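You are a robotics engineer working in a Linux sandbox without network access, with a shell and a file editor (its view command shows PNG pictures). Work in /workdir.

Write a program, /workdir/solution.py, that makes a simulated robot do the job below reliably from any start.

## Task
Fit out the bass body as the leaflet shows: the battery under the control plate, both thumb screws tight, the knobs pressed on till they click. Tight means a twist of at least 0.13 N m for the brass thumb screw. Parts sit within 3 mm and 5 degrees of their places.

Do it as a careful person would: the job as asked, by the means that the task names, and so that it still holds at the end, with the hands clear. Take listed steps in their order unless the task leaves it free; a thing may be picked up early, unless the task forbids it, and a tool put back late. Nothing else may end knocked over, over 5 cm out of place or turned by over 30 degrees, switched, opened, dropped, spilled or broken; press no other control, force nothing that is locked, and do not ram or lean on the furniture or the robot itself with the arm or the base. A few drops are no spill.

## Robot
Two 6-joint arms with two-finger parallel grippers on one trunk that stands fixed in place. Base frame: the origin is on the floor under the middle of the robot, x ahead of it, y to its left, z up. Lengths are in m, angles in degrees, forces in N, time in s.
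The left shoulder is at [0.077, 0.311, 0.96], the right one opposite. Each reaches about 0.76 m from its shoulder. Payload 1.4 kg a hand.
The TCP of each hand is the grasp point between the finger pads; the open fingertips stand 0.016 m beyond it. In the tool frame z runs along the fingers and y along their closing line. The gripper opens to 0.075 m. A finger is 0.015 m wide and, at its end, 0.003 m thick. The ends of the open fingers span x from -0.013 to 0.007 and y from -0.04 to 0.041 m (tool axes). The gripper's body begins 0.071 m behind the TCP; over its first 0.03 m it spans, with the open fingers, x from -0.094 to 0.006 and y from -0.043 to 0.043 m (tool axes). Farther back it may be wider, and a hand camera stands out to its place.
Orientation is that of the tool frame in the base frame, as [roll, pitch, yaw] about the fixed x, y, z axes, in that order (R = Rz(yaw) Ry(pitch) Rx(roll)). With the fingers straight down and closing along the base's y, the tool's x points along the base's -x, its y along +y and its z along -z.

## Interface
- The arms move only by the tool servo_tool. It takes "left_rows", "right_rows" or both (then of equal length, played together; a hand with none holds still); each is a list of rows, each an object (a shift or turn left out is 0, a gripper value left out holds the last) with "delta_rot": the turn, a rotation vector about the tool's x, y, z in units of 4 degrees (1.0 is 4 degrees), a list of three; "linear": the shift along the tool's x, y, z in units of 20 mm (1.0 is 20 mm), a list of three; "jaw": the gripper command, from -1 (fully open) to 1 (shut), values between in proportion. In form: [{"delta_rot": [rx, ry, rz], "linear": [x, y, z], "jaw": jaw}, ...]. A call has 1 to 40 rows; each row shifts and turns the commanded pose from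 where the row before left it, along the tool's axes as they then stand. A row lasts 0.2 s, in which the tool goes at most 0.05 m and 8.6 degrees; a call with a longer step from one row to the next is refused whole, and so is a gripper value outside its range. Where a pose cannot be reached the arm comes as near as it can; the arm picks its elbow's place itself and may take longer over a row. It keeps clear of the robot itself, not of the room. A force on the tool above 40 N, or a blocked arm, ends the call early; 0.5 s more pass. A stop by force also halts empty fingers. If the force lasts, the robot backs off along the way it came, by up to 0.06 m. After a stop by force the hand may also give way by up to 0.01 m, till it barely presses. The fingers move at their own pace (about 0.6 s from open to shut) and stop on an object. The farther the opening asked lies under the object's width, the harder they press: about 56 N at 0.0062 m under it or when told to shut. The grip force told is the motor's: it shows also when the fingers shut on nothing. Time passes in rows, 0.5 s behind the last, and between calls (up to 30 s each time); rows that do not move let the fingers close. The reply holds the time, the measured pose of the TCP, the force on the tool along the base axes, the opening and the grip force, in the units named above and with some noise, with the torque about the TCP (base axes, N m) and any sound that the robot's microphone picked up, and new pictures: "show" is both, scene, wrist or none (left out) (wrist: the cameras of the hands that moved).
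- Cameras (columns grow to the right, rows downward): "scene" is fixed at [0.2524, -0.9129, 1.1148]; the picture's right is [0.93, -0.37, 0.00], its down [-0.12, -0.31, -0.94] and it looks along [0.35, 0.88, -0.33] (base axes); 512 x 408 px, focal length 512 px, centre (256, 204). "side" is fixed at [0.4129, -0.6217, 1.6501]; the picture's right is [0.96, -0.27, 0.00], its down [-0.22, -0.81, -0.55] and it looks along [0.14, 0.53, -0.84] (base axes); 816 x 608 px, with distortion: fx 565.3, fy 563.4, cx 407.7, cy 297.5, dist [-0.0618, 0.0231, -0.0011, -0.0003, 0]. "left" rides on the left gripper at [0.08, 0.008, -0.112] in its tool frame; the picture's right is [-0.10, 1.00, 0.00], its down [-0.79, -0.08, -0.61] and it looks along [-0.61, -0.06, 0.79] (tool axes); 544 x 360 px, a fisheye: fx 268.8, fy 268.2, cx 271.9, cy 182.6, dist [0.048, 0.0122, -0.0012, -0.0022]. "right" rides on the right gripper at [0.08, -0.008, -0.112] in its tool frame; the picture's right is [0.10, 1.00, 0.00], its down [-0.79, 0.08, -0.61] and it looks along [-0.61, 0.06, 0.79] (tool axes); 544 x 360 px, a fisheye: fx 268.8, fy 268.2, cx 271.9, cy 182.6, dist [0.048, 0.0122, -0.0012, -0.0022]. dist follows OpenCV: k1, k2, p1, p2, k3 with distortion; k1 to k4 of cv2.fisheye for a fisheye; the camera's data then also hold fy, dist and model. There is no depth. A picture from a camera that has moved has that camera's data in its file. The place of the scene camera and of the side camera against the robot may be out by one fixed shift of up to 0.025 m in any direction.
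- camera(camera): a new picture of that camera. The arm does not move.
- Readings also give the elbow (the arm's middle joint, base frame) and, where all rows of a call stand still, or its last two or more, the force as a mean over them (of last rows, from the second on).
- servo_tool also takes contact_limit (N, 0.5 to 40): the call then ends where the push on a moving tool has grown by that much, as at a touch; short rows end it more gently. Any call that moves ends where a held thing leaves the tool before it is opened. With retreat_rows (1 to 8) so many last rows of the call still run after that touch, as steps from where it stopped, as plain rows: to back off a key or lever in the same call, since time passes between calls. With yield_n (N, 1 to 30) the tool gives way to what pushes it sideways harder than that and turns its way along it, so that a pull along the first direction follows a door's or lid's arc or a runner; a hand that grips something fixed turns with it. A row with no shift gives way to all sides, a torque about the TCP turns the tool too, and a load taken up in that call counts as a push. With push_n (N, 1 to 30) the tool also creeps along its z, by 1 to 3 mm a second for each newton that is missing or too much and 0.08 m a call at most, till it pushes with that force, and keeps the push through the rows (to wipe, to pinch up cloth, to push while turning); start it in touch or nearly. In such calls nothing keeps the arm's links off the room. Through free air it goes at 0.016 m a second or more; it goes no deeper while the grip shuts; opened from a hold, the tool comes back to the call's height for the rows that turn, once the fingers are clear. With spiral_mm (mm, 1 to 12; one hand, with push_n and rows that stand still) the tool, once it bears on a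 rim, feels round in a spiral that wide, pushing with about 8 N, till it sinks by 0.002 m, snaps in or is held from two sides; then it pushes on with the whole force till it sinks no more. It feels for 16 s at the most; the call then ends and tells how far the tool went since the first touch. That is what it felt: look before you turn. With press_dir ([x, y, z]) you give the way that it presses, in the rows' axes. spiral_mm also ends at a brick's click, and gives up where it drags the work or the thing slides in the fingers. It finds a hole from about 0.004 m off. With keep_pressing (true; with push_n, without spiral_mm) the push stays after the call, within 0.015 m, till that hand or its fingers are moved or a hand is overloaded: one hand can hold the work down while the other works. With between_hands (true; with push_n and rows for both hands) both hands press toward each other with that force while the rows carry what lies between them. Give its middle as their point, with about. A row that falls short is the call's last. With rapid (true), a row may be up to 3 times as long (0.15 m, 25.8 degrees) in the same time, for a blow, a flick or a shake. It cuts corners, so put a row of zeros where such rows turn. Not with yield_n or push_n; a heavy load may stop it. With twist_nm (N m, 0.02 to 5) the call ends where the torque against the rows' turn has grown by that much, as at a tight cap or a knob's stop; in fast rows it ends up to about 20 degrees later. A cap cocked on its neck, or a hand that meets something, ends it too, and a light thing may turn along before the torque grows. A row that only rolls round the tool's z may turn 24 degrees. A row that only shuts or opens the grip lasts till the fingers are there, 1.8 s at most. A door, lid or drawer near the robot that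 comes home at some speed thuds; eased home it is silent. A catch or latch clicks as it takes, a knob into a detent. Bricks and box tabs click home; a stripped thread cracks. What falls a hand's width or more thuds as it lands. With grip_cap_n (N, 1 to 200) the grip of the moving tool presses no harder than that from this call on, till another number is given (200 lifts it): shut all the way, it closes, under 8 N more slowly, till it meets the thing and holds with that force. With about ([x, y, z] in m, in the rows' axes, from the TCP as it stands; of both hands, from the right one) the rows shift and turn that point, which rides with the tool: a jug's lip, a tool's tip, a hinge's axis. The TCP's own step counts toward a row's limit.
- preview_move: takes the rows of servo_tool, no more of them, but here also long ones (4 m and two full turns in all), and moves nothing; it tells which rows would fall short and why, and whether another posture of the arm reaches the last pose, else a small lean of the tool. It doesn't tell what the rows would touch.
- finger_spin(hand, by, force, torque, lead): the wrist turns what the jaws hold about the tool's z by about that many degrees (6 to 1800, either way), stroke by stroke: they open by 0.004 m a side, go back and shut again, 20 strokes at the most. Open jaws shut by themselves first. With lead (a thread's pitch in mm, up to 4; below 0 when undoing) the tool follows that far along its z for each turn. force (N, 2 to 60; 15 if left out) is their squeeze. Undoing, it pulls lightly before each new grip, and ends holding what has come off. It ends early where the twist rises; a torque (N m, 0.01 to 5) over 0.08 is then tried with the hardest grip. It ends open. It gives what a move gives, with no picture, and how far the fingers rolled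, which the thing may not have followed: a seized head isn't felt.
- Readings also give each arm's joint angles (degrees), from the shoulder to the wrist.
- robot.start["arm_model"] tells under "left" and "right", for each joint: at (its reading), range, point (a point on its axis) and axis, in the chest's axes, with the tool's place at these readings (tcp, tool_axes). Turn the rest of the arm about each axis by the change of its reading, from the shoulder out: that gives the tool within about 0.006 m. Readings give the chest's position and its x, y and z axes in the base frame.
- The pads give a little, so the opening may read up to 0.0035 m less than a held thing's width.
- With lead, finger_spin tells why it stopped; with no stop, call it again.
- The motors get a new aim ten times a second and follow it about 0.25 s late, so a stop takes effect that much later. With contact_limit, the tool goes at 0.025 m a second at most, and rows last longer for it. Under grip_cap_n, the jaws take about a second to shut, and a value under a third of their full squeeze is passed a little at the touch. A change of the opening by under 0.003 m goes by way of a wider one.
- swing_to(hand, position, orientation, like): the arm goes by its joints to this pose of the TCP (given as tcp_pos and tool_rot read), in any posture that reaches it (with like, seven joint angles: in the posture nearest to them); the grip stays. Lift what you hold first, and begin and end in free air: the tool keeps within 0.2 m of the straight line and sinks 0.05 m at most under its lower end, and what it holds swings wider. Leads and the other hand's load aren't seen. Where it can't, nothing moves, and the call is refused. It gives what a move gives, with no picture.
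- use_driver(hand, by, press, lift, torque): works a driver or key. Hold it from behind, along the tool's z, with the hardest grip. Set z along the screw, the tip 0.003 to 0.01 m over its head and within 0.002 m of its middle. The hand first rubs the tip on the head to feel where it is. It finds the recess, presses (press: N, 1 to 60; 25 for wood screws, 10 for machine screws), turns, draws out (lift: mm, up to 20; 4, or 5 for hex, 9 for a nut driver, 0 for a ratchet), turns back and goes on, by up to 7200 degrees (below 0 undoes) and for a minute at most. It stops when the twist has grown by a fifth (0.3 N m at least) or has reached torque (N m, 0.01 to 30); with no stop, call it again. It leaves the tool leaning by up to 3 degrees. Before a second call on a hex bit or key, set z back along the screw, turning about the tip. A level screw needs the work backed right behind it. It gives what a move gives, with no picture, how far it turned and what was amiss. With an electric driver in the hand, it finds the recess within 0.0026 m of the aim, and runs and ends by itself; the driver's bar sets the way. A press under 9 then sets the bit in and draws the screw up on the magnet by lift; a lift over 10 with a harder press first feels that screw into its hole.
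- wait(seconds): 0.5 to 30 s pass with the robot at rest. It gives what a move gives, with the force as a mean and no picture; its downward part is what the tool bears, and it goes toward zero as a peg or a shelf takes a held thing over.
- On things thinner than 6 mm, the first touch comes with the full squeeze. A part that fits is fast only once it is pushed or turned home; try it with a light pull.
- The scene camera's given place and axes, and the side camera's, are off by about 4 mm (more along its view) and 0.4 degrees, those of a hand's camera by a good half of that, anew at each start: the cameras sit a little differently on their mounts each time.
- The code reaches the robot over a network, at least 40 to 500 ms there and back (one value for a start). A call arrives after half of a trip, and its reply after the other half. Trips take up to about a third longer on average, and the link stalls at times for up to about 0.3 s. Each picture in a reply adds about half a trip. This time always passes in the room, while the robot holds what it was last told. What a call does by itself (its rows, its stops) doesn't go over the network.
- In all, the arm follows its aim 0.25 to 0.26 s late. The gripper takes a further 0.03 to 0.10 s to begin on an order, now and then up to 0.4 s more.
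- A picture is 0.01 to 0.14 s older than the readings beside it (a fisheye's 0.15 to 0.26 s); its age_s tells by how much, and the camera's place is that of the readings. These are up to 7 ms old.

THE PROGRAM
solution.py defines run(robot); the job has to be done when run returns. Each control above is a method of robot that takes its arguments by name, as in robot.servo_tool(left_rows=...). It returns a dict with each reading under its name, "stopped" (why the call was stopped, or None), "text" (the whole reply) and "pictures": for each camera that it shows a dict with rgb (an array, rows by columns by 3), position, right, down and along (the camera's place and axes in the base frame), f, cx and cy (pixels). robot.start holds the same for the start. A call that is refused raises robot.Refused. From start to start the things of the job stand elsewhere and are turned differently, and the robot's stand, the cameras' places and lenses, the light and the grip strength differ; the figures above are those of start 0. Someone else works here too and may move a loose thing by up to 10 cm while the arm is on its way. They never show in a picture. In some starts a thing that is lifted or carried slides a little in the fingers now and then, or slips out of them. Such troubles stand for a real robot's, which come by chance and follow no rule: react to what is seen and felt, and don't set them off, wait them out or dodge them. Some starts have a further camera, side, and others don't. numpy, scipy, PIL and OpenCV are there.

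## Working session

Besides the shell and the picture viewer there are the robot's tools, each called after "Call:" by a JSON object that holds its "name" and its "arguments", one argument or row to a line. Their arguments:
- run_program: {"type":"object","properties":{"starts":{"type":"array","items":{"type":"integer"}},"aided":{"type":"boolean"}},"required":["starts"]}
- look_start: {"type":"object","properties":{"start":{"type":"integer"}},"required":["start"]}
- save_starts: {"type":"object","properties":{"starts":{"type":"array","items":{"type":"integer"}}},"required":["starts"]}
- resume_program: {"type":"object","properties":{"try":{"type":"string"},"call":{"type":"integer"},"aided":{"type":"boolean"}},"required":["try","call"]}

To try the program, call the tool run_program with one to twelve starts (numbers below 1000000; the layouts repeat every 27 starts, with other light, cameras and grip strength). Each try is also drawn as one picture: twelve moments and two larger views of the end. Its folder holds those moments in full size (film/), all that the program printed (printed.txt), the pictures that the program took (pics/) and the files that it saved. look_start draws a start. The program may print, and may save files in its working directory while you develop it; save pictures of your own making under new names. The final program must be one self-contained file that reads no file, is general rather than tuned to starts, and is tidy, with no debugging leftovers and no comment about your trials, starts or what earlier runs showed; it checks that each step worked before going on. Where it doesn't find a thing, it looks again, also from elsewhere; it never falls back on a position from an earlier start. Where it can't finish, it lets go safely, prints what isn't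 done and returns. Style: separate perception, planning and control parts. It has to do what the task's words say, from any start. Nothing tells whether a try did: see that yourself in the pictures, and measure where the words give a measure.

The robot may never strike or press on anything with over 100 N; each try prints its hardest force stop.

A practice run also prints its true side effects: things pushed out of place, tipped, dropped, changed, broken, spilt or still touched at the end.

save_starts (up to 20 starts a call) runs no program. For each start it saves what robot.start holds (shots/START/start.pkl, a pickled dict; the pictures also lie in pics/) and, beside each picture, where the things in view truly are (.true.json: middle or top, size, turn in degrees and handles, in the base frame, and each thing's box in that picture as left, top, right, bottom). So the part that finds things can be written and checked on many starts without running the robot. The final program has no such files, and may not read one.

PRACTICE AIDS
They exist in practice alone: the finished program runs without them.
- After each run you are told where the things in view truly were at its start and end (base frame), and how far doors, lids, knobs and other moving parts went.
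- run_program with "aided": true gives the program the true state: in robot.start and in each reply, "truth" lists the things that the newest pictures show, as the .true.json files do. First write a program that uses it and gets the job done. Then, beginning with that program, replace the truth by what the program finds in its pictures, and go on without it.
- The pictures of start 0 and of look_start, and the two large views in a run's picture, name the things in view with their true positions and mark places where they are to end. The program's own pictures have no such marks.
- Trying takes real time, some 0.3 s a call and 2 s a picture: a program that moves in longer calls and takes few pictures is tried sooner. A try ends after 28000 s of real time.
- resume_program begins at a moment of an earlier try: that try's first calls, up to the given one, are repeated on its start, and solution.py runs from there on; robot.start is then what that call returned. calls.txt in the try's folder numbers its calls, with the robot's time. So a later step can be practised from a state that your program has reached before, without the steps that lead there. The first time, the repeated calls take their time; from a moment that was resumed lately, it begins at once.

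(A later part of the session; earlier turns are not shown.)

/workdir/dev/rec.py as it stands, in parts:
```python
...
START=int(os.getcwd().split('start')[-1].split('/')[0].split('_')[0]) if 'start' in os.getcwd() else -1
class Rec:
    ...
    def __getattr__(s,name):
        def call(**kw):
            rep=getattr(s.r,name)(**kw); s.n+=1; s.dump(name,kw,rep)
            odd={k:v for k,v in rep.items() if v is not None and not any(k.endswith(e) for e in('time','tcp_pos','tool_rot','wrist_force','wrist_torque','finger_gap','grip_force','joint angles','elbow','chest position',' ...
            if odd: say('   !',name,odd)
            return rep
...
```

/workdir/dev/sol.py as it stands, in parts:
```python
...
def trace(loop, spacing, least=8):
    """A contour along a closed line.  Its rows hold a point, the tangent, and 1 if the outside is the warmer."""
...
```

Call:
{"name": "run_program", "arguments": {
  "starts": [2,10,12,25],
  "aided": true
}}

```text
start 2: the program ran to its end; ended at 693 s after 332 calls; force stops 1, the hardest at 40 N; side effects: none; picture: runs/011_start2/film.png
truly, at the start (base frame, m): sunburst bass body middle [0.453, -0.004, 0.749], turned 0.0 degrees; long black pickup middle [0.258, 0.401, 0.732], turned 51.0 degrees; short cream pickup middle [0.206, 0.283, 0.732], turned -155.0 degrees; short cream pickup middle [0.401, 0.383, 0.732], turned 73.0 degrees; brass saddle middle [0.465, 0.453, 0.728], turned -74.0 degrees; brass saddle middle [0.358, 0.304, 0.732], turned 120.0 degrees; brass saddle middle [0.664, 0.298, 0.727], turned -68.0 degrees; brass saddle middle [0.3, 0.268, 0.732], turned -94.0 degrees; rosewood thumb rest middle [0.459, -0.454, 0.728], turned -127.0 degrees; blue block battery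 middle [0.399, -0.276, 0.733], turned -170.0 degrees; control plate middle [0.502, -0.299, 0.742], turned 83.0 degrees; brass thumb screw middle [0.302, -0.474, 0.73], turned 120.0 degrees; brass thumb screw middle [0.615, -0.219, 0.73], turned -132.0 degrees; black control knob middle [0.341, -0.216, 0.734], turned 78.0 degrees; black control knob middle [0.233, -0.443, 0.729], turned 65.0 degrees; black control knob middle [0.394, -0.363, 0.734], turned 79.0 degrees
truly, at the end (base frame, m): sunburst bass body middle [0.454, -0.004, 0.749], turned 0.0 degrees; long black pickup middle [0.258, 0.401, 0.732], turned 51.0 degrees; short cream pickup middle [0.206, 0.283, 0.732], turned -155.0 degrees; short cream pickup middle [0.401, 0.383, 0.732], turned 73.0 degrees; brass saddle middle [0.465, 0.453, 0.728], turned -74.0 degrees; brass saddle middle [0.358, 0.304, 0.732], turned 120.0 degrees; brass saddle middle [0.664, 0.298, 0.727], turned -68.0 degrees; brass saddle middle [0.3, 0.268, 0.732], turned -94.0 degrees; rosewood thumb rest middle [0.397, 0.086, 0.77], turned 0.0 degrees; blue block battery middle [0.312, -0.083, 0.736], turned 0.0 degrees; control plate middle [0.311, -0.083, 0.765], turned 0.0 degrees; brass thumb screw middle [0.386, -0.083, 0.77], turned -168.0 degrees; brass thumb screw middle [0.215, -0.044, 0.772], turned 73.0 degrees; black control knob middle [0.311, -0.083, 0.776], turned 150.0 degrees; black control knob middle [0.273, -0.083, 0.776], turned 0.0 degrees; black control knob middle [0.349, -0.083, 0.776], turned 1.0 degrees

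start 10: the program ran to its end; ended at 523 s after 315 calls; force stops 0; side effects: none; picture: runs/011_start10/film.png
truly, at the start (base frame, m): sunburst bass body middle [0.512, -0.012, 0.749], turned 0.0 degrees; long black pickup middle [0.631, 0.287, 0.732], turned 93.0 degrees; short cream pickup middle [0.469, 0.426, 0.732], turned -117.0 degrees; short cream pickup middle [0.5, 0.269, 0.737], turned 158.0 degrees; brass saddle middle [0.676, 0.193, 0.727], turned -71.0 degrees; brass saddle middle [0.252, 0.336, 0.727], turned 144.0 degrees; brass saddle middle [0.401, 0.232, 0.732], turned -14.0 degrees; brass saddle middle [0.252, 0.285, 0.727], turned -13.0 degrees; rosewood thumb rest middle [0.511, -0.319, 0.733], turned 75.0 degrees; blue block battery middle [0.249, -0.217, 0.728], turned -18.0 degrees; control plate middle [0.514, -0.247, 0.741], turned 1.0 degrees; brass thumb screw middle [0.376, -0.308, 0.735], turned -31.0 degrees; brass thumb screw middle [0.64, -0.243, 0.73], turned 3.0 degrees; black control knob middle [0.259, -0.266, 0.729], turned 21.0 degrees; black control knob middle [0.353, -0.481, 0.729], turned -118.0 degrees; black control knob middle [0.248, -0.351, 0.729], turned -107.0 degrees
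truly, at the end (base frame, m): sunburst bass body middle [0.512, -0.012, 0.749], turned 0.0 degrees; long black pickup middle [0.631, 0.287, 0.732], turned 93.0 degrees; short cream pickup middle [0.469, 0.426, 0.732], turned -117.0 degrees; short cream pickup middle [0.5, 0.269, 0.737], turned 158.0 degrees; brass saddle middle [0.676, 0.193, 0.727], turned -71.0 degrees; brass saddle middle [0.252, 0.336, 0.727], turned 144.0 degrees; brass saddle middle [0.401, 0.232, 0.732], turned -14.0 degrees; brass saddle middle [0.252, 0.285, 0.727], turned -13.0 degrees; rosewood thumb rest middle [0.457, 0.079, 0.77], turned 0.0 degrees; blue block battery middle [0.247, -0.187, 0.728], turned -18.0 degrees; control plate middle [0.37, -0.089, 0.765], turned 0.0 degrees; brass thumb screw middle [0.444, -0.091, 0.77], turned 6.0 degrees; brass thumb screw middle [0.64, -0.243, 0.73], turned 3.0 degrees; black control knob middle [0.37, -0.089, 0.776], turned -1.0 degrees; black control knob middle [0.415, -0.076, 0.774], turned -37.0 degrees; black control knob middle [0.332, -0.089, 0.776], turned 0.0 degrees

start 12: the program ran to its end; ended at 326 s after 221 calls; force stops 0; side effects: none; picture: runs/011_start12/film.png
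truly, at the start (base frame, m): sunburst bass body middle [0.51, 0.036, 0.749], turned -2.0 degrees; long black pickup middle [0.292, 0.448, 0.732], turned -100.0 degrees; short cream pickup middle [0.45, 0.358, 0.737], turned -59.0 degrees; short cream pickup middle [0.282, 0.366, 0.732], turned -66.0 degrees; brass saddle middle [0.425, 0.279, 0.732], turned 47.0 degrees; brass saddle middle [0.676, 0.239, 0.727], turned 92.0 degrees; brass saddle middle [0.26, 0.303, 0.727], turned -61.0 degrees; brass saddle middle [0.385, 0.292, 0.732], turned -116.0 degrees; rosewood thumb rest middle [0.555, -0.376, 0.728], turned -3.0 degrees; blue block battery middle [0.633, -0.185, 0.728], turned -94.0 degrees; control plate middle [0.563, -0.247, 0.742], turned -90.0 degrees; brass thumb screw middle [0.429, -0.247, 0.735], turned 118.0 degrees; brass thumb screw middle [0.629, -0.316, 0.73], turned 152.0 degrees; black control knob middle [0.372, -0.384, 0.729], turned -103.0 degrees; black control knob middle [0.251, -0.174, 0.729], turned -9.0 degrees; black control knob middle [0.458, -0.324, 0.734], turned 168.0 degrees
truly, at the end (base frame, m): sunburst bass body middle [0.51, 0.036, 0.749], turned -2.0 degrees; long black pickup middle [0.391, 0.045, 0.762], turned 178.0 degrees; short cream pickup middle [0.515, 0.019, 0.762], turned -2.0 degrees; short cream pickup middle [0.484, 0.062, 0.762], turned -2.0 degrees; brass saddle middle [0.326, 0.038, 0.772], turned -3.0 degrees; brass saddle middle [0.676, 0.239, 0.727], turned 92.0 degrees; brass saddle middle [0.326, 0.057, 0.772], turned 178.0 degrees; brass saddle middle [0.325, 0.019, 0.772], turned 178.0 degrees; rosewood thumb rest middle [0.555, -0.376, 0.728], turned -3.0 degrees; blue block battery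 middle [0.633, -0.185, 0.728], turned -94.0 degrees; control plate middle [0.563, -0.247, 0.742], turned -90.0 degrees; brass thumb screw middle [0.429, -0.247, 0.735], turned 118.0 degrees; brass thumb screw middle [0.629, -0.316, 0.73], turned 152.0 degrees; black control knob middle [0.372, -0.384, 0.729], turned -103.0 degrees; black control knob middle [0.251, -0.174, 0.729], turned -9.0 degrees; black control knob middle [0.458, -0.324, 0.734], turned 168.0 degrees

start 25: the program ran to its end; ended at 338 s after 223 calls; force stops 0; side effects: none; picture: runs/011_start25/film.png
truly, at the start (base frame, m): sunburst bass body middle [0.55, 0.012, 0.749], turned 0.0 degrees; long black pickup middle [0.441, 0.248, 0.737], turned -115.0 degrees; short cream pickup middle [0.531, 0.277, 0.737], turned 163.0 degrees; short cream pickup middle [0.396, 0.396, 0.732], turned 20.0 degrees; brass saddle middle [0.476, 0.414, 0.727], turned 168.0 degrees; brass saddle middle [0.296, 0.227, 0.727], turned -163.0 degrees; brass saddle middle [0.522, 0.342, 0.732], turned 93.0 degrees; brass saddle middle [0.596, 0.408, 0.727], turned 115.0 degrees; rosewood thumb rest middle [0.405, -0.46, 0.728], turned -30.0 degrees; blue block battery middle [0.533, -0.252, 0.733], turned -90.0 degrees; control plate middle [0.613, -0.297, 0.742], turned -90.0 degrees; brass thumb screw middle [0.323, -0.187, 0.73], turned 41.0 degrees; brass thumb screw middle [0.298, -0.287, 0.73], turned 32.0 degrees; black control knob middle [0.378, -0.293, 0.734], turned -79.0 degrees; black control knob middle [0.433, -0.348, 0.734], turned -138.0 degrees; black control knob middle [0.473, -0.426, 0.729], turned 160.0 degrees
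truly, at the end (base frame, m): sunburst bass body middle [0.55, 0.012, 0.749], turned 0.0 degrees; long black pickup middle [0.431, 0.017, 0.762], turned 180.0 degrees; short cream pickup middle [0.531, 0.277, 0.737], turned 163.0 degrees; short cream pickup middle [0.525, 0.037, 0.762], turned 0.0 degrees; brass saddle middle [0.55, 0.465, 0.728], turned 151.0 degrees; brass saddle middle [0.365, 0.009, 0.772], turned 179.0 degrees; brass saddle middle [0.522, 0.342, 0.732], turned 93.0 degrees; brass saddle middle [0.366, 0.027, 0.774], turned -2.0 degrees; rosewood thumb rest middle [0.405, -0.46, 0.728], turned -30.0 degrees; blue block battery middle [0.533, -0.252, 0.733], turned -90.0 degrees; control plate middle [0.613, -0.297, 0.742], turned -90.0 degrees; brass thumb screw middle [0.323, -0.187, 0.73], turned 41.0 degrees; brass thumb screw middle [0.298, -0.287, 0.73], turned 32.0 degrees; black control knob middle [0.378, -0.293, 0.734], turned -79.0 degrees; black control knob middle [0.433, -0.348, 0.734], turned -138.0 degrees; black control knob middle [0.473, -0.426, 0.729], turned 160.0 degrees
```

```bash
cd /workdir; grep -v "look\|push [0-9]" runs/011_start2/trace.txt | cut -c1-330 | sed 's/  */ /g; s/array//'
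```

```text
3 ! servo_tool {"left joints allow a turn about the tool's z of": [120.0, -120.0]}
4 ! servo_tool {"right joints allow a turn about the tool's z of": [120.0, -120.0]}
5 ! servo_tool {"right joints allow a turn about the tool's z of": [120.0, -120.0]}
6 ! servo_tool {"right joints allow a turn about the tool's z of": [120.0, -120.0]}
7 ! servo_tool {"right joints allow a turn about the tool's z of": [180.0, -60.0]}
8 ! servo_tool {"right joints allow a turn about the tool's z of": [180.0, -60.0]}
9 ! servo_tool {"right joints allow a turn about the tool's z of": [60.0, -170.0]}
10 ! servo_tool {"right joints allow a turn about the tool's z of": [60.0, -170.0]}
11 ! servo_tool {"right joints allow a turn about the tool's z of": [120.0, -120.0]}
12 ! servo_tool {"right joints allow a turn about the tool's z of": [120.0, -120.0]}
13 ! servo_tool {"right joints allow a turn about the tool's z of": [80.0, -160.0]}
14 ! servo_tool {"right joints allow a turn about the tool's z of": [80.0, -160.0]}
15 ! servo_tool {"right joints allow a turn about the tool's z of": [150.0, -80.0]}
16 ! servo_tool {"right joints allow a turn about the tool's z of": [150.0, -80.0]}
16 off [-21.6 5. 0. ]
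16 == thumb rest 0
17 ! servo_tool {"right joints allow a turn about the tool's z of": [120.0, -120.0]}
18 ! servo_tool {"right joints allow a turn about the tool's z of": [120.0, -120.0]}
18 fit 0.85 (([-3.1, -2. , 0.5]), -0.6, 0)
19 ! servo_tool {"right joints allow a turn about the tool's z of": [100.0, -130.0]}
20 ! servo_tool {"right joints allow a turn about the tool's z of": [100.0, -130.0]}
20 fit 0.77 (([-2.3, -1. , 1.8]), -0.5, 0) tilt 8.0 [-0. -2.4 11.8]
21 ! servo_tool {"right joints allow a turn about the tool's z of": [100.0, -130.0]}
22 ! servo_tool {"right joints allow a turn about the tool's z of": [100.0, -130.0]}
23 ! servo_tool {"right joints allow a turn about the tool's z of": [100.0, -130.0]}
24 ! servo_tool {"right joints allow a turn about the tool's z of": [100.0, -130.0]}
25 ! servo_tool {"right joints allow a turn about the tool's z of": [100.0, -130.0]}
26 ! servo_tool {"right joints allow a turn about the tool's z of": [100.0, -130.0]}
27 ! servo_tool {"right joints allow a turn about the tool's z of": [100.0, -130.0]}
28 ! servo_tool {"right joints allow a turn about the tool's z of": [100.0, -130.0]}
29 ! servo_tool {"right joints allow a turn about the tool's z of": [100.0, -130.0]}
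29 grasp [-1.7 0.2 -0.6 0.1 0.1 -0. ] gap 62.9 51.2
30 ! servo_tool {"right joints allow a turn about the tool's z of": [100.0, -130.0]}
30 inhand [-0.1 0.1 -0.1 -0. 0.1 -0.1] 77/86 (([-2.2, -0.7, 2. ]), -0.5, 0)
31 ! servo_tool {"right joints allow a turn about the tool's z of": [160.0, -80.0]}
32 ! servo_tool {"right joints allow a turn about the tool's z of": [160.0, -80.0]}
32 inhand [ 0.1 -0.1 -0. 0. -0. 0.2] 81/86 (([ 1.7, -1. , -1. ]), 0.2, 1)
33 ! servo_tool {"right joints allow a turn about the tool's z of": [160.0, -80.0]}
34 ! servo_tool {"right joints allow a turn about the tool's z of": [160.0, -80.0]}
35 ! servo_tool {"right joints allow a turn about the tool's z of": [160.0, -80.0]}
36 ! servo_tool {"right joints allow a turn about the tool's z of": [160.0, -80.0]}
36 inhand [ 0. 0.1 -0.1 -0. -0. -0.1] 76/86 (([ 1.8, -0.5, -0.5]), -0.7, 1)
37 ! servo_tool {"right joints allow a turn about the tool's z of": [160.0, -80.0]}
38 ! servo_tool {"right joints allow a turn about the tool's z of": [160.0, -80.0]}
39 ! servo_tool {"right joints allow a turn about the tool's z of": [160.0, -80.0]}
40 ! servo_tool {"right joints allow a turn about the tool's z of": [160.0, -80.0]}
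41 ! servo_tool {"right joints allow a turn about the tool's z of": [160.0, -80.0]}
41 above [ 0.1 0.9 9.5 -0. -0.2 -0.1] trim [-0.9 -0.4 -1.5 -0. 0.3 -0.1]
42 ! servo_tool {"right joints allow a turn about the tool's z of": [160.0, -80.0]}
43 ! servo_tool {"right joints allow a turn about the tool's z of": [160.0, -80.0]}
44 ! servo_tool {"right joints allow a turn about the tool's z of": [160.0, -80.0]}
44 push -5 [ 0.6 0.6 -0.9 -0. -0.1 -0.1] [0.0, 0.0, 2.3]
45 ! servo_tool {"right joints allow a turn about the tool's z of": [160.0, -80.0]}
45 push -12 [ 0.6 0.6 -1.3 0.1 -0.2 -0.1] [0.2, 1.6, 3.5]
46 ! servo_tool {"right joints allow a turn about the tool's z of": [160.0, -80.0]}
46 inhand [-0. -0.1 -0. -0. -0. -0. ] 79/86 (([ 1.2, -0.4, -0.5]), -0.3, 1)
47 ! servo_tool {"right joints allow a turn about the tool's z of": [160.0, -80.0]}
48 ! servo_tool {"right joints allow a turn about the tool's z of": [160.0, -80.0]}
48 open [-0.1 -0.3 0.5 -0.1 0.1 -0.1]
49 ! servo_tool {"right joints allow a turn about the tool's z of": [160.0, -80.0]}
50 ! servo_tool {"right joints allow a turn about the tool's z of": [160.0, -80.0]}
50 RESULT thumb rest [ 0.1 1.1 -0.4 0.8 0.2 0.2] 0.98 (([ 0.8, -0. , -1. ]), -0.3, 0)
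50 == battery 0
51 ! servo_tool {"right joints allow a turn about the tool's z of": [120.0, -120.0]}
52 ! servo_tool {"right joints allow a turn about the tool's z of": [120.0, -120.0]}
52 fit 0.87 (([-0.6, -0.8, -0.2]), 0.1, 0)
53 ! servo_tool {"right joints allow a turn about the tool's z of": [30.0, -210.0]}
54 ! servo_tool {"right joints allow a turn about the tool's z of": [30.0, -210.0]}
54 fit 0.8 (([-0.9, -1.3, -0. ]), -0.2, 0) tilt 8.0 [-0. -2.9 15.7]
55 ! servo_tool {"right joints allow a turn about the tool's z of": [30.0, -210.0]}
56 ! servo_tool {"right joints allow a turn about the tool's z of": [30.0, -210.0]}
57 ! servo_tool {"right joints allow a turn about the tool's z of": [30.0, -210.0]}
58 ! servo_tool {"right joints allow a turn about the tool's z of": [30.0, -210.0]}
59 ! servo_tool {"right joints allow a turn about the tool's z of": [30.0, -210.0]}
60 ! servo_tool {"right joints allow a turn about the tool's z of": [30.0, -210.0]}
61 ! servo_tool {"right joints allow a turn about the tool's z of": [30.0, -210.0]}
61 grasp [ 0.1 -0.3 -0.8 -0. 0.1 -0. ] gap 47.0 51.0
62 ! servo_tool {"right joints allow a turn about the tool's z of": [30.0, -210.0]}
62 inhand [ 0.1 0.3 -0.1 -0.1 -0. -0.4] 67/77 (([-0.9, -1.2, 1. ]), -0.6, 0)
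63 ! servo_tool {"right joints allow a turn about the tool's z of": [170.0, -70.0]}
64 ! servo_tool {"right joints allow a turn about the tool's z of": [170.0, -70.0]}
65 ! servo_tool {"right joints allow a turn about the tool's z of": [170.0, -70.0]}
65 inhand [ 0.6 -0.1 -0.4 -0. 0.1 -0.2] 62/77 (([ 0. , -0.7, -0.8]), -1.1, 0)
66 ! servo_tool {"right joints allow a turn about the tool's z of": [170.0, -70.0]}
67 ! servo_tool {"right joints allow a turn about the tool's z of": [170.0, -70.0]}
68 ! servo_tool {"right joints allow a turn about the tool's z of": [170.0, -70.0]}
69 ! servo_tool {"right joints allow a turn about the tool's z of": [170.0, -70.0]}
70 ! servo_tool {"right joints allow a turn about the tool's z of": [170.0, -70.0]}
71 ! servo_tool {"right joints allow a turn about the tool's z of": [170.0, -70.0]}
71 inhand [-0.3 0.4 0.2 0. 0.2 0. ] 74/76 (([ 0.6, -1.4, -0.3]), -1.3, 0)
72 ! servo_tool {"right joints allow a turn about the tool's z of": [170.0, -70.0]}
73 ! servo_tool {"right joints allow a turn about the tool's z of": [170.0, -70.0]}
74 ! servo_tool {"right joints allow a turn about the tool's z of": [170.0, -70.0]}
75 ! servo_tool {"right joints allow a turn about the tool's z of": [170.0, -70.0]}
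76 ! servo_tool {"right joints allow a turn about the tool's z of": [170.0, -70.0]}
76 above [ 0.8 -0. 35.1 0.1 0.1 0.1] trim [ 1. 0.3 1.1 0.4 -0.4 -0.2]
77 ! servo_tool {"right joints allow a turn about the tool's z of": [170.0, -70.0]}
78 ! servo_tool {"right joints allow a turn about the tool's z of": [170.0, -70.0]}
79 ! servo_tool {"right joints allow a turn about the tool's z of": [170.0, -70.0]}
79 push -5 [ 2. 1.7 3.7 0.6 -0.5 0.1] [-1.9, -0.3, 6.7]
80 ! servo_tool {"right joints allow a turn about the tool's z of": [170.0, -70.0]}
80 push -12 [ 1.7 2. 3.2 0.5 -0.5 0.1] [-1.1, -3.1, 11.0]
81 ! servo_tool {"right joints allow a turn about the tool's z of": [170.0, -70.0]}
81 inhand [-0.3 -0. -0. 0. -0. 0.2] 30/77 (([ 0.7, -2.7, -0. ]), -1.1, 1)
82 ! servo_tool {"right joints allow a turn about the tool's z of": [170.0, -70.0]}
83 ! servo_tool {"right joints allow a turn about the tool's z of": [170.0, -70.0]}
83 open [-0.7 -0.1 4.9 0. 0.1 -0.1]
84 ! servo_tool {"right joints allow a turn about the tool's z of": [170.0, -70.0]}
85 ! servo_tool {"right joints allow a turn about the tool's z of": [170.0, -70.0]}
85 RESULT battery [-0.4 0.3 -0.2 0.2 -0.7 0.1] 0.53 (([ 0.3, 0.3, -3. ]), -0.3, 0)
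85 == control plate 0
86 ! servo_tool {"right joints allow a turn about the tool's z of": [120.0, -120.0]}
87 ! servo_tool {"right joints allow a turn about the tool's z of": [120.0, -120.0]}
87 fit 0.82 (([-2.6, -1.2, -0.5]), -0.6, 0)
88 ! servo_tool {"right joints allow a turn about the tool's z of": [200.0, -40.0]}
89 ! servo_tool {"right joints allow a turn about the tool's z of": [200.0, -40.0]}
89 fit 0.82 (([-2.4, -1.3, -1.1]), -0.8, 0) tilt 0.0 [-1. 0. 19.]
90 ! servo_tool {"right joints allow a turn about the tool's z of": [200.0, -40.0]}
91 ! servo_tool {"right joints allow a turn about the tool's z of": [200.0, -40.0]}
92 ! servo_tool {"right joints allow a turn about the tool's z of": [200.0, -40.0]}
93 ! servo_tool {"right joints allow a turn about the tool's z of": [200.0, -40.0]}
94 ! servo_tool {"right joints allow a turn about the tool's z of": [200.0, -40.0]}
95 ! servo_tool {"right joints allow a turn about the tool's z of": [200.0, -40.0]}
96 ! servo_tool {"right joints allow a turn about the tool's z of": [200.0, -40.0]}
97 ! servo_tool {"right joints allow a turn about the tool's z of": [200.0, -40.0]}
98 ! servo_tool {"right joints allow a turn about the tool's z of": [200.0, -40.0]}
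98 grasp [-1.4 -0.2 -1.9 0. 0.5 0.1] gap 4.8 51.2
99 ! servo_tool {"right joints allow a turn about the tool's z of": [200.0, -40.0]}
99 inhand [ 1. 0.1 0.2 0. -0.4 0.2] 58/66 (([-2.7, -0.8, 0.5]), -0.6, 0)
100 ! servo_tool {"right joints allow a turn about the tool's z of": [80.0, -160.0]}
101 ! servo_tool {"right joints allow a turn about the tool's z of": [80.0, -160.0]}
101 inhand [ 0.2 -0.2 -0.4 0. 0.3 -0.1] 60/66 (([ 1.3, -0.5, -1.9]), -0.4, 0)
102 ! servo_tool {"right joints allow a turn about the tool's z of": [80.0, -160.0]}
103 ! servo_tool {"right joints allow a turn about the tool's z of": [80.0, -160.0]}
104 ! servo_tool {"right joints allow a turn about the tool's z of": [80.0, -160.0]}
104 inhand [-0.1 0. -0.1 0. 0.1 -0. ] 60/66 (([ 1.5, -0.5, -2. ]), -0.5, 0)
105 ! servo_tool {"right joints allow a turn about the tool's z of": [80.0, -160.0]}
106 ! servo_tool {"right joints allow a turn about the tool's z of": [80.0, -160.0]}
107 ! servo_tool {"right joints allow a turn about the tool's z of": [80.0, -160.0]}
108 ! servo_tool {"right joints allow a turn about the tool's z of": [80.0, -160.0]}
109 ! servo_tool {"right joints allow a turn about the tool's z of": [80.0, -160.0]}
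109 above [ 0.1 0.7 13.4 0.1 -0.3 0.2] trim [ 0. 1.4 5.2 0.5 -0.2 0. ]
110 ! servo_tool {"right joints allow a turn about the tool's z of": [80.0, -160.0]}
111 ! servo_tool {"right joints allow a turn about the tool's z of": [80.0, -160.0]}
112 ! servo_tool {"right joints allow a turn about the tool's z of": [80.0, -160.0]}
112 push -5 [ 0.9 0. 0.9 0.1 -0.3 0.1] [-1.0, -1.2, -0.1]
113 ! servo_tool {"right joints allow a turn about the tool's z of": [80.0, -160.0]}
113 push -12 [ 0.7 0.7 -0.3 0.1 -0.3 0.1] [-0.8, -0.4, 4.2]
114 ! servo_tool {"right joints allow a turn about the tool's z of": [80.0, -160.0]}
114 inhand [ 0.5 -0. -0.1 -0. 0.2 -0. ] 48/52 (([ 2. , -0.6, -0.8]), -0.5, 0)
115 ! servo_tool {"right joints allow a turn about the tool's z of": [80.0, -160.0]}
116 ! servo_tool {"right joints allow a turn about the tool's z of": [80.0, -160.0]}
116 open [ 0.6 1.1 4. 0.3 -0.4 0.2]
117 ! servo_tool {"right joints allow a turn about the tool's z of": [80.0, -160.0]}
118 ! servo_tool {"right joints allow a turn about the tool's z of": [80.0, -160.0]}
118 RESULT control plate [-0.6 -0.4 1. 0.3 0.2 0.4] 0.8 (([ 0.5, -1. , -2. ]), -0.2, 0)
118 == thumb screw 0
119 ! servo_tool {"right joints allow a turn about the tool's z of": [120.0, -120.0]}
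120 ! servo_tool {"right joints allow a turn about the tool's z of": [120.0, -120.0]}
120 fit 0.87 (([-1.3, -1.2, -0. ]), -0.2, 0)
121 ! servo_tool {"right joints allow a turn about the tool's z of": [20.0, -220.0]}
122 ! servo_tool {"right joints allow a turn about the tool's z of": [20.0, -220.0]}
122 fit 0.52 (([-2.4, -0.5, 0.2]), -0.1, 0) tilt 0.0 [ 0.3 -1. 19.4]
123 ! servo_tool {"right joints allow a turn about the tool's z of": [20.0, -220.0]}
124 ! servo_tool {"right joints allow a turn about the tool's z of": [20.0, -220.0]}
125 ! servo_tool {"right joints allow a turn about the tool's z of": [20.0, -220.0]}
126 ! servo_tool {"right joints allow a turn about the tool's z of": [20.0, -220.0]}
127 ! servo_tool {"right joints allow a turn about the tool's z of": [20.0, -220.0]}
128 ! servo_tool {"right joints allow a turn about the tool's z of": [20.0, -220.0]}
129 ! servo_tool {"right joints allow a turn about the tool's z of": [20.0, -220.0]}
130 ! servo_tool {"right joints allow a turn about the tool's z of": [20.0, -220.0]}
131 ! servo_tool {"right joints allow a turn about the tool's z of": [20.0, -220.0]}
131 grasp [ 0.1 -0.1 -0.9 0.1 0.2 -0.3] gap 18.4 50.5
132 ! servo_tool {"right joints allow a turn about the tool's z of": [20.0, -220.0]}
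132 inhand [ 0.6 0. 0.3 -0. 0. 0. ] 21/21 (([-3.8, 0.3, 0.4]), 0.9, 0)
133 ! servo_tool {"right joints allow a turn about the tool's z of": [150.0, -90.0]}
134 ! servo_tool {"right joints allow a turn about the tool's z of": [190.0, -50.0]}
135 ! servo_tool {"right joints allow a turn about the tool's z of": [190.0, -50.0]}
135 inhand [0.1 0.2 0. 0. 0. 0. ] 22/22 (([ 1. , -2.1, 0. ]), 0.4, 1)
136 ! servo_tool {"right joints allow a turn about the tool's z of": [190.0, -50.0]}
137 ! servo_tool {"right joints allow a turn about the tool's z of": [190.0, -50.0]}
138 ! servo_tool {"right joints allow a turn about the tool's z of": [190.0, -50.0]}
139 ! servo_tool {"right joints allow a turn about the tool's z of": [190.0, -50.0]}
140 ! servo_tool {"right joints allow a turn about the tool's z of": [190.0, -50.0]}
141 ! servo_tool {"right joints allow a turn about the tool's z of": [190.0, -50.0]}
141 inhand [-0. 0.2 -0. -0. -0. 0. ] 20/23 (([ 1.3, -1.8, -0.3]), 0.6, 1)
142 ! servo_tool {"right joints allow a turn about the tool's z of": [190.0, -50.0]}
143 ! servo_tool {"right joints allow a turn about the tool's z of": [190.0, -50.0]}
144 ! servo_tool {"right joints allow a turn about the tool's z of": [190.0, -50.0]}
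145 ! servo_tool {"right joints allow a turn about the tool's z of": [190.0, -50.0]}
146 ! servo_tool {"right joints allow a turn about the tool's z of": [190.0, -50.0]}
146 above [ 0.7 0.8 15.1 0.2 -0.2 0.1] trim [-1.4 0.2 1.3 0. 0.3 -0.2]
< truncated lines 194-318 >
...'}
237 ! servo_tool {"right joints allow a turn about the tool's z of": [80.0, -160.0], 'stops so far': '1, the hardest at 40 N'}
238 ! servo_tool {"right joints allow a turn about the tool's z of": [80.0, -160.0], 'stops so far': '1, the hardest at 40 N'}
238 above [ 0. -0.1 15.1 -0.2 0.2 0. ] trim [ 0.3 0.9 -1.3 0. 0.1 -0.1]
239 ! servo_tool {"right joints allow a turn about the tool's z of": [80.0, -160.0], 'stops so far': '1, the hardest at 40 N'}
240 ! servo_tool {"right joints allow a turn about the tool's z of": [80.0, -160.0], 'stops so far': '1, the hardest at 40 N'}
241 ! servo_tool {"right joints allow a turn about the tool's z of": [80.0, -160.0], 'heard': 'snap', 'stops so far': '1, the hardest at 40 N'}
241 push -5 [ 0. 0.7 -1.6 -0.3 0.3 0. ] [-3.4, -3.7, 3.4]
242 ! servo_tool {"right joints allow a turn about the tool's z of": [80.0, -160.0], 'stops so far': '1, the hardest at 40 N'}
242 push -12 [ 0.1 0.7 -2. -0.2 0.3 0. ] [-1.3, -1.1, 5.7]
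243 ! servo_tool {"right joints allow a turn about the tool's z of": [80.0, -160.0], 'stops so far': '1, the hardest at 40 N'}
243 push -25 [ 0.3 0.6 -3. -0.2 0.4 0. ] [-0.6, -0.5, 13.3]
244 ! servo_tool {"right joints allow a turn about the tool's z of": [80.0, -160.0], 'stops so far': '1, the hardest at 40 N'}
244 push -40 [ 0.1 0.5 -4.4 -0.1 0.4 0. ] [-3.3, -2.9, 18.8]
245 ! servo_tool {"right joints allow a turn about the tool's z of": [80.0, -160.0], 'stops so far': '1, the hardest at 40 N'}
245 push -55 [-0. 0.9 -5.7 0. 0.7 0.1] [-3.9, -3.9, 27.3]
246 ! servo_tool {"right joints allow a turn about the tool's z of": [80.0, -160.0], 'stops so far': '1, the hardest at 40 N'}
246 inhand [-0. -0.1 0.1 -0. -0. 0. ] 22/23 (([-0.4, -0.6, 3.5]), 0.8, 0)
247 ! servo_tool {"right joints allow a turn about the tool's z of": [80.0, -160.0], 'stops so far': '1, the hardest at 40 N'}
248 ! servo_tool {"right joints allow a turn about the tool's z of": [80.0, -160.0], 'stops so far': '1, the hardest at 40 N'}
248 open [ 1.1 -0.4 -3. 0.2 0.3 -0.1]
249 ! servo_tool {"right joints allow a turn about the tool's z of": [80.0, -160.0], 'stops so far': '1, the hardest at 40 N'}
250 ! servo_tool {"right joints allow a turn about the tool's z of": [80.0, -160.0], 'stops so far': '1, the hardest at 40 N'}
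250 RESULT knob [-0.5 -0.5 1.8 0. 0.9 -0.1] 0.8 (([ 0.9, -0.1, -2. ]), 0.7, 0)
250 == knob 1
251 ! servo_tool {"right joints allow a turn about the tool's z of": [120.0, -120.0], 'stops so far': '1, the hardest at 40 N'}
252 ! servo_tool {"right joints allow a turn about the tool's z of": [120.0, -120.0], 'stops so far': '1, the hardest at 40 N'}
252 fit 1.0 (([-0.4, -0.7, -0. ]), 0.2, 0)
253 ! servo_tool {"right joints allow a turn about the tool's z of": [30.0, -220.0], 'stops so far': '1, the hardest at 40 N'}
254 ! servo_tool {"right joints allow a turn about the tool's z of": [30.0, -220.0], 'stops so far': '1, the hardest at 40 N'}
254 fit 0.81 (([-0.7, -0.8, 0.1]), 0.1, 0) tilt 16.0 [-2.3 -0.6 12.8]
255 ! servo_tool {"right joints allow a turn about the tool's z of": [30.0, -220.0], 'stops so far': '1, the hardest at 40 N'}
256 ! servo_tool {"right joints allow a turn about the tool's z of": [30.0, -220.0], 'stops so far': '1, the hardest at 40 N'}
257 ! servo_tool {"right joints allow a turn about the tool's z of": [30.0, -220.0], 'stops so far': '1, the hardest at 40 N'}
258 ! servo_tool {"right joints allow a turn about the tool's z of": [30.0, -220.0], 'stops so far': '1, the hardest at 40 N'}
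259 ! servo_tool {"right joints allow a turn about the tool's z of": [30.0, -220.0], 'stops so far': '1, the hardest at 40 N'}
260 ! servo_tool {"right joints allow a turn about the tool's z of": [30.0, -220.0], 'stops so far': '1, the hardest at 40 N'}
261 ! servo_tool {"right joints allow a turn about the tool's z of": [30.0, -220.0], 'stops so far': '1, the hardest at 40 N'}
261 grasp [ 0.4 -0.3 -0.5 -0. 0.1 -0.3] gap 17.9 50.8
262 ! servo_tool {"right joints allow a turn about the tool's z of": [30.0, -220.0], 'stops so far': '1, the hardest at 40 N'}
262 inhand [ 0.7 0.1 0.4 0. -0.2 -0. ] 14/22 (([-0.9, -0.9, 1.3]), 0.2, 1)
263 ! servo_tool {"right joints allow a turn about the tool's z of": [70.0, -170.0], 'stops so far': '1, the hardest at 40 N'}
264 ! servo_tool {"right joints allow a turn about the tool's z of": [70.0, -170.0], 'stops so far': '1, the hardest at 40 N'}
264 inhand [-0.8 0.2 -0.4 -0. 0. 0. ] 17/22 (([ 0.1, -0.7, 0. ]), -0.0, 1)
265 ! servo_tool {"right joints allow a turn about the tool's z of": [70.0, -170.0], 'stops so far': '1, the hardest at 40 N'}
266 ! servo_tool {"right joints allow a turn about the tool's z of": [70.0, -170.0], 'stops so far': '1, the hardest at 40 N'}
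267 ! servo_tool {"right joints allow a turn about the tool's z of": [70.0, -170.0], 'stops so far': '1, the hardest at 40 N'}
268 ! servo_tool {"right joints allow a turn about the tool's z of": [70.0, -170.0], 'stops so far': '1, the hardest at 40 N'}
269 ! servo_tool {"right joints allow a turn about the tool's z of": [70.0, -170.0], 'stops so far': '1, the hardest at 40 N'}
269 inhand [-0.2 0. 0. -0. -0.1 0. ] 21/21 (([-0.3, -0.9, 0.8]), 0.6, 0)
270 ! servo_tool {"right joints allow a turn about the tool's z of": [70.0, -170.0], 'stops so far': '1, the hardest at 40 N'}
271 ! servo_tool {"right joints allow a turn about the tool's z of": [70.0, -170.0], 'stops so far': '1, the hardest at 40 N'}
272 ! servo_tool {"right joints allow a turn about the tool's z of": [70.0, -170.0], 'stops so far': '1, the hardest at 40 N'}
273 ! servo_tool {"right joints allow a turn about the tool's z of": [70.0, -170.0], 'stops so far': '1, the hardest at 40 N'}
274 ! servo_tool {"right joints allow a turn about the tool's z of": [70.0, -170.0], 'stops so far': '1, the hardest at 40 N'}
274 above [-0.7 0.5 14.8 0.1 0.1 0.2] trim [-0.5 -0.4 -2.1 -0.2 0.1 0.2]
275 ! servo_tool {"right joints allow a turn about the tool's z of": [70.0, -170.0], 'stops so far': '1, the hardest at 40 N'}
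276 ! servo_tool {"right joints allow a turn about the tool's z of": [70.0, -170.0], 'stops so far': '1, the hardest at 40 N'}
277 ! servo_tool {"right joints allow a turn about the tool's z of": [70.0, -170.0], 'stops so far': '1, the hardest at 40 N'}
277 push -5 [ 0.2 0.8 -2.2 0. -0.2 0.1] [0.8, -0.7, 3.4]
278 ! servo_tool {"right joints allow a turn about the tool's z of": [70.0, -170.0], 'heard': 'snap', 'stops so far': '1, the hardest at 40 N'}
278 push -12 [ 0.9 1.2 -3.6 0.2 -0.4 0.1] [2.2, 0.1, 7.5]
279 ! servo_tool {"right joints allow a turn about the tool's z of": [70.0, -170.0], 'stops so far': '1, the hardest at 40 N'}
279 push -25 [ 1.5 1.2 -5.1 0.4 -0.1 -0.3] [-1.7, -3.3, 10.7]
280 ! servo_tool {"right joints allow a turn about the tool's z of": [70.0, -170.0], 'stops so far': '1, the hardest at 40 N'}
280 push -40 [ 1.4 1.1 -6.1 0.8 0.5 -0.8] [-1.3, -4.1, 17.8]
281 ! servo_tool {"right joints allow a turn about the tool's z of": [70.0, -170.0], 'stops so far': '1, the hardest at 40 N'}
281 push -55 [ 1.5 1.5 -7.9 1.1 1.5 -1.2] [0.9, -4.4, 23.7]
282 ! servo_tool {"right joints allow a turn about the tool's z of": [70.0, -170.0], 'stops so far': '1, the hardest at 40 N'}
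282 inhand [-0. -0.6 0. 0. -0. -0. ] 13/21 (([-2.1, -0.6, 5.5]), 0.1, 0)
283 ! servo_tool {"right joints allow a turn about the tool's z of": [70.0, -170.0], 'stops so far': '1, the hardest at 40 N'}
284 ! servo_tool {"right joints allow a turn about the tool's z of": [70.0, -170.0], 'stops so far': '1, the hardest at 40 N'}
284 open [-0.4 0.8 -4. 0.5 0.3 -0.2]
285 ! servo_tool {"right joints allow a turn about the tool's z of": [70.0, -170.0], 'stops so far': '1, the hardest at 40 N'}
286 ! servo_tool {"right joints allow a turn about the tool's z of": [70.0, -170.0], 'stops so far': '1, the hardest at 40 N'}
286 RESULT knob [ 0.7 0.9 -2.3 1. -1. -0.3] 0.87 (([-0.2, 0.2, -2. ]), -30.3, 0)
286 == knob 2
287 ! servo_tool {"right joints allow a turn about the tool's z of": [120.0, -120.0], 'stops so far': '1, the hardest at 40 N'}
288 ! servo_tool {"right joints allow a turn about the tool's z of": [120.0, -120.0], 'stops so far': '1, the hardest at 40 N'}
288 fit 1.0 (([-1.6, 1.2, 0. ]), 0.3, 0)
289 ! servo_tool {"right joints allow a turn about the tool's z of": [180.0, -40.0], 'stops so far': '1, the hardest at 40 N'}
290 ! servo_tool {"right joints allow a turn about the tool's z of": [160.0, -40.0], 'stops so far': '1, the hardest at 40 N'}
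291 ! servo_tool {"right joints allow a turn about the tool's z of": [160.0, -40.0], 'stops so far': '1, the hardest at 40 N'}
291 fit 0.79 (([-2.9, 0.5, -0.1]), 0.2, 0) tilt 8.0 [ 0.4 -0.1 11. ]
292 ! servo_tool {"right joints allow a turn about the tool's z of": [190.0, -40.0], 'stops so far': '1, the hardest at 40 N'}
293 ! servo_tool {"right joints allow a turn about the tool's z of": [190.0, -40.0], 'stops so far': '1, the hardest at 40 N'}
294 ! servo_tool {"right joints allow a turn about the tool's z of": [40.0, -40.0], 'stops so far': '1, the hardest at 40 N'}
295 ! servo_tool {"right joints allow a turn about the tool's z of": [40.0, -40.0], 'stops so far': '1, the hardest at 40 N'}
296 ! servo_tool {"right joints allow a turn about the tool's z of": [40.0, -40.0], 'stops so far': '1, the hardest at 40 N'}
296 grasp [-0.7 -0.3 0.5 0. -0.1 0.2] gap 18.5 51.3
297 ! servo_tool {"right joints allow a turn about the tool's z of": [40.0, -40.0], 'stops so far': '1, the hardest at 40 N'}
297 inhand [-0.3 0.1 0.2 0. -0.2 -0. ] 21/23 (([-2.8, -0.1, 1.2]), 0.2, 0)
298 ! servo_tool {"right joints allow a turn about the tool's z of": [60.0, -180.0], 'stops so far': '1, the hardest at 40 N'}
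299 ! servo_tool {"right joints allow a turn about the tool's z of": [60.0, -180.0], 'stops so far': '1, the hardest at 40 N'}
300 ! servo_tool {"right joints allow a turn about the tool's z of": [60.0, -180.0], 'stops so far': '1, the hardest at 40 N'}
300 inhand [ 0.3 -0.4 0.1 0. 0. -0. ] 14/23 (([ 1.3, -0.1, -0.4]), 0.2, 0)
301 ! servo_tool {"right joints allow a turn about the tool's z of": [60.0, -180.0], 'stops so far': '1, the hardest at 40 N'}
302 ! servo_tool {"right joints allow a turn about the tool's z of": [60.0, -180.0], 'stops so far': '1, the hardest at 40 N'}
303 ! servo_tool {"right joints allow a turn about the tool's z of": [60.0, -180.0], 'stops so far': '1, the hardest at 40 N'}
304 ! servo_tool {"right joints allow a turn about the tool's z of": [60.0, -180.0], 'stops so far': '1, the hardest at 40 N'}
304 inhand [-0.8 0.8 -0.3 0. 0. -0. ] 20/23 (([ 0.8, -0.5, -0.2]), 0.7, 0)
305 ! servo_tool {"right joints allow a turn about the tool's z of": [60.0, -180.0], 'stops so far': '1, the hardest at 40 N'}
306 ! servo_tool {"right joints allow a turn about the tool's z of": [60.0, -180.0], 'stops so far': '1, the hardest at 40 N'}
307 ! servo_tool {"right joints allow a turn about the tool's z of": [60.0, -180.0], 'stops so far': '1, the hardest at 40 N'}
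308 ! servo_tool {"right joints allow a turn about the tool's z of": [60.0, -180.0], 'stops so far': '1, the hardest at 40 N'}
309 ! servo_tool {"right joints allow a turn about the tool's z of": [60.0, -180.0], 'stops so far': '1, the hardest at 40 N'}
309 above [-0.3 0.3 15.3 0. 0.2 -0. ] trim [ 1.3 1.6 0.2 0.3 -0.3 0.2]
310 ! servo_tool {"right joints allow a turn about the tool's z of": [60.0, -180.0], 'stops so far': '1, the hardest at 40 N'}
311 ! servo_tool {"right joints allow a turn about the tool's z of": [60.0, -180.0], 'stops so far': '1, the hardest at 40 N'}
312 ! servo_tool {"right joints allow a turn about the tool's z of": [60.0, -180.0], 'stops so far': '1, the hardest at 40 N'}
312 push -5 [ 3.1 3.5 10.6 0.8 -0.6 0.1] [-0.1, -0.5, 9.3]
313 ! servo_tool {"right joints allow a turn about the tool's z of": [60.0, -180.0], 'stops so far': '1, the hardest at 40 N'}
313 push -12 [ 2.6 3.6 9.9 1.1 -0.4 0.1] [0.5, -1.0, 12.1]
314 ! servo_tool {"right joints allow a turn about the tool's z of": [60.0, -180.0], 'stops so far': '1, the hardest at 40 N'}
315 ! servo_tool {"right joints allow a turn about the tool's z of": [60.0, -180.0], 'stops so far': '1, the hardest at 40 N'}
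316 ! servo_tool {"right joints allow a turn about the tool's z of": [60.0, -180.0], 'stops so far': '1, the hardest at 40 N'}
317 ! servo_tool {"right joints allow a turn about the tool's z of": [60.0, -180.0], 'stops so far': '1, the hardest at 40 N'}
318 ! servo_tool {"right joints allow a turn about the tool's z of": [60.0, -180.0], 'stops so far': '1, the hardest at 40 N'}
319 ! servo_tool {"right joints allow a turn about the tool's z of": [60.0, -180.0], 'stops so far': '1, the hardest at 40 N'}
319 above [ 0.1 -0.2 15.1 -0.2 -0.1 -0.1] trim [-1.7 -0.1 -2.4 -0.2 0.3 -0. ]
320 ! servo_tool {"right joints allow a turn about the tool's z of": [60.0, -180.0], 'stops so far': '1, the hardest at 40 N'}
321 ! servo_tool {"right joints allow a turn about the tool's z of": [60.0, -180.0], 'stops so far': '1, the hardest at 40 N'}
322 ! servo_tool {"right joints allow a turn about the tool's z of": [60.0, -180.0], 'stops so far': '1, the hardest at 40 N'}
322 push -5 [-0.1 0.6 -0.8 -0.1 -0.1 -0.1] [0.5, -0.6, 3.8]
323 ! servo_tool {"right joints allow a turn about the tool's z of": [60.0, -180.0], 'heard': 'snap', 'stops so far': '1, the hardest at 40 N'}
323 push -12 [ 0.3 1.5 -2.5 0. -0.2 -0.1] [-0.2, -1.9, 7.0]
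324 ! servo_tool {"right joints allow a turn about the tool's z of": [60.0, -180.0], 'stops so far': '1, the hardest at 40 N'}
324 push -25 [-0.1 1.5 -3.6 0.3 0.1 -0.3] [-1.1, -3.4, 15.5]
325 ! servo_tool {"right joints allow a turn about the tool's z of": [60.0, -180.0], 'stops so far': '1, the hardest at 40 N'}
325 push -40 [-0.2 1.3 -5.2 0.5 0.7 -0.5] [-0.1, -5.1, 25.1]
326 ! servo_tool {"right joints allow a turn about the tool's z of": [60.0, -180.0], 'stops so far': '1, the hardest at 40 N'}
326 push -55 [-0.9 0.5 -9. 0.7 2.2 -0.8] [1.8, -6.7, 32.2]
327 ! servo_tool {"right joints allow a turn about the tool's z of": [60.0, -180.0], 'stops so far': '1, the hardest at 40 N'}
327 inhand [ 0.4 0.1 0.2 -0. -0. 0. ] 14/23 (([1.2, 0.2, 6.6]), 0.5, 0)
328 ! servo_tool {"right joints allow a turn about the tool's z of": [60.0, -180.0], 'stops so far': '1, the hardest at 40 N'}
329 ! servo_tool {"right joints allow a turn about the tool's z of": [60.0, -180.0], 'stops so far': '1, the hardest at 40 N'}
329 open [-2.6 1.2 -4.7 0.2 0.7 0.1]
330 ! servo_tool {"right joints allow a turn about the tool's z of": [60.0, -180.0], 'stops so far': '1, the hardest at 40 N'}
331 ! servo_tool {"right joints allow a turn about the tool's z of": [60.0, -180.0], 'stops so far': '1, the hardest at 40 N'}
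331 RESULT knob [-0.9 0.2 -2.9 -0.7 0.3 0.1] 0.77 (([ 0.2, 0.7, -2. ]), -0.4, 0)
332 ! servo_tool {"right joints allow a turn about the tool's z of": [120.0, -120.0], 'stops so far': '1, the hardest at 40 N'}
```

```bash
cd /workdir && sed -i "s/'truth','mean force'))/'truth','mean force','z of','stops so far'))/" dev/rec.py && cat > tt <<'E'
#!/bin/bash
# tt RUN START [grep pattern] : compact trace
sed -E "s/\"(left|right) joints allow[^]]*\](, )?//; s/'stops so far': '[^']*'//; s/array//; s/  */ /g; s/\[ /[/g" /workdir/runs/$1_start$2/trace.txt | grep -v '{}$' | grep -E "${3:-.}" | cut -c1-${W:-260} | head -c ${N:-6000}
E
chmod +x tt; N=99999 W=700 ./tt 011 2 | sed -n '/== thumb screw 0/,/== knob 0/p' | grep -v "look\|fit" | head -c 4500; echo; W=600 ./tt 011 10 'finger_spin|spun|RESULT|!'
```

```text
118 == thumb screw 0
131 grasp [0.1 -0.1 -0.9 0.1 0.2 -0.3] gap 18.4 50.5
132 inhand [0.6 0. 0.3 -0. 0. 0. ] 21/21 (([-3.8, 0.3, 0.4]), 0.9, 0)
135 inhand [0.1 0.2 0. 0. 0. 0. ] 22/22 (([1. , -2.1, 0. ]), 0.4, 1)
141 inhand [-0. 0.2 -0. -0. -0. 0. ] 20/23 (([1.3, -1.8, -0.3]), 0.6, 1)
146 above [0.7 0.8 15.1 0.2 -0.2 0.1] trim [-1.4 0.2 1.3 0. 0.3 -0.2]
147 push 5.5 [0.1 -0.2 7.6 0.1 0. 0. ] [0.3, -0.1, 0.3]
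148 push 0 [0.2 0.1 5.3 0.1 0. 0. ] [0.0, -0.8, 2.4]
149 push -5 [0.1 0.3 4.8 0.1 0. 0. ] [-1.4, -1.3, 5.0]
150 push -12 [0.5 -0.5 4.3 0. -0. -0.1] [-2.5, -2.1, 8.4]
151 inhand [0.1 -0. -0. 0. -0. 0. ] 20/23 (([1. , -2.4, 1. ]), 0.6, 0)
153 open [-0.5 0.2 7.1 -0. 0. -0.2]
154 ! finger_spin {'stopped': 'the force on the tool changed by as much as was asked; the commanded pose is now the measured one', 'fingers rolled': 170.0, 'strokes': 2}
154 spun [1.7 0.2 13.6 2.4 -1.2 166.5]
157 RESULT thumb screw [0.1 -0.7 3.9 0.3 -0.1 0. ] 0.76 (([1.2, -1.7, 6. ]), 11.6, 0)
157 == thumb screw 1
170 grasp [0.4 -0.1 -0.3 -0. -0.1 -0.2] gap 18.9 50.7
171 inhand [1.2 0.2 0.5 0. -0. -0. ] 20/24 (([-4.5, -3.2, 0.2]), 0.4, 9)
172 ! servo_tool {'stopped': 'stopped in row 13 (right hand): the force on the tool passed its limit at 40 N (the readings are from after the stop); the commanded pose is now the measured one', , 'stopped in row 13 (right hand)': 'the force on the tool passed its limit at 40 N (the readings are from after the stop); the commanded pose is now the measured one'}
174 inhand [-0. 0.4 0.1 0. 0. -0. ] 17/22 (([-13.4, -4.1, -3.5]), 0.9, 19)
181 inhand [0.1 0.1 0.2 -0. -0. 0. ] 15/22 (([0.2, 0.7, -3. ]), -0.8, 6)
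183 above [-0.1 0.4 13.5 -0. -0. 0.2] trim [0.7 1.1 0. 0.3 0.1 -0. ]
184 push 5.5 [-0.1 1.3 12.2 0.1 -0.2 0.2] [-1.5, -0.4, 4.5]
185 push 0 [-1.3 -0. 9.8 -0.4 0.2 0.2] [-1.3, -2.1, 7.3]
186 push -5 [-1. -0.2 9.4 -0.4 0.2 0.1] [-1.6, -1.2, 9.8]
187 push -12 [-0.7 -0.2 8.9 -0.5 0.1 0.1] [-1.4, 0.4, 13.8]
190 above [0.1 -0.2 13.8 0.2 -0.2 -0. ] trim [-0.1 0.1 0. -0. 0.3 -0. ]
191 push 5.5 [-0.4 0.4 8.6 0.3 0.1 -0.3] [1.3, 2.8, 2.7]
192 push 0 [-0.7 0.8 7.9 0.4 0.1 -0.2] [-1.3, -0.7, 6.9]
193 push -5 [-0.7 0.9 7.7 0.4 0.1 -0.2] [-0.6, -0.9, 8.2]
194 push -12 [-0.5 0.7 7.2 0.2 0.1 -0.3] [-2.5, -1.4, 12.7]
199 above [-0.4 -0. 14. 0. 0.2 0.2] trim [0.5 -0.8 0. -0.5 0. 0. ]
200 push 5.5 [-0.3 0.6 13.2 0.2 0. 0.2] [-0.2, -0.4, 5.6]
201 push 0 [0.1 0.8 12.4 0.2 0. 0.2] [-0.7, -0.5, 8.7]
202 push -5 [0.1 0.6 11.9 0.2 -0.1 0.2] [-0.4, 0.4, 13.4]
203 push -12 [0.4 0.2 11.5 -0. -0. 0.1] [-2.0, -0.1, 15.9]
206 above [0. -0.3 13.6 -0.2 0. 0.1] trim [-0.1 -1.2 -1.4 -0.5 0.1 -0. ]
207 push 5.5 [0.7 0.1 12.9 -0. -0.1 0.1] [-0.8, -1.3, 6.6]
208 push 0 [0.5 0.5 12.3 0.1 -0.1 0.2] [-0.6, -1.0, 9.9]
209 push -5 [0.3 0.6 12. -0.1 -0.1 0.2] [-1.1, -1.3, 12.2]
210 push -12 [0.8 0.1 11.7 -0.3 -0.1 0.1] [-0.4, 0.1, 16.5]
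212 inhand [0.2 -0.5 0.2 -0. -0. 0. ] 18/24 (([0.7, 0.6, -3.1]), -2.4, 1)
214 open [-0.4 -2.6 17.8 -0.7 0.1 0.2]
215 ! finger_spin {'stopped': 'the jaws are shut, and hold nothing', , 'fingers rolled': 0.0, 'strokes': 0}
215 spun [-0.4 -3.4 17.7 -0.9 0.1 0.1]
218 RESULT thumb screw [-2.2 -0. 0.5 -0.1 -0.9 0. ] 0.19 (([-23.1, 39.3, 8. ]), 72.7, 180)
218 == knob 0

61 RESULT thumb rest [0.7 1.4 2.8 0.8 0.2 0.4] 0.99 (([3. , 2.6, -1. ]), 0.2, 0)
96 RESULT battery [0.8 -0.5 -1. 0.1 0. 0.3] 0.4 (([-125.1, -94.8, -11. ]), -17.6, 0)
127 RESULT control plate [-0.7 -1. -0.3 1.3 0.1 0.2] 0.83 (([-1.5, 3.3, -1. ]), 0.5, 0)
179 ! finger_spin {'stopped': 'the jaws are shut, and hold nothing', 'fingers rolled': 0.0, 'strokes': 0}
179 spun [-0.6 0.8 16.4 0. 0. -0.2]
182 RESULT thumb screw [1. -1.6 4.6 0.8 0.3 0. ] 0.86 (([-1.2, 1.9, 6. ]), 6.5, 0)
241 RESULT knob [1. -1.3 2.6 -1.1 -0.2 0.1] 0.59 (([5.9, 16.5, -4. ]), -36.5, 87)
269 ! servo_tool {'heard': 'snap'}
277 RESULT knob [-0.3 0. -1.1 0.8 0.6 0. ] 0.91 (([-2.4, 3. , -2. ]), -0.5, 0)
305 ! servo_tool {'heard': 'snap'}
314 RESULT knob [-0.2 -0.6 -2.3 0.6 -0.3 -0. ] 0.83 (([-1.8, 3. , -2. ]), 0.6, 0)
```

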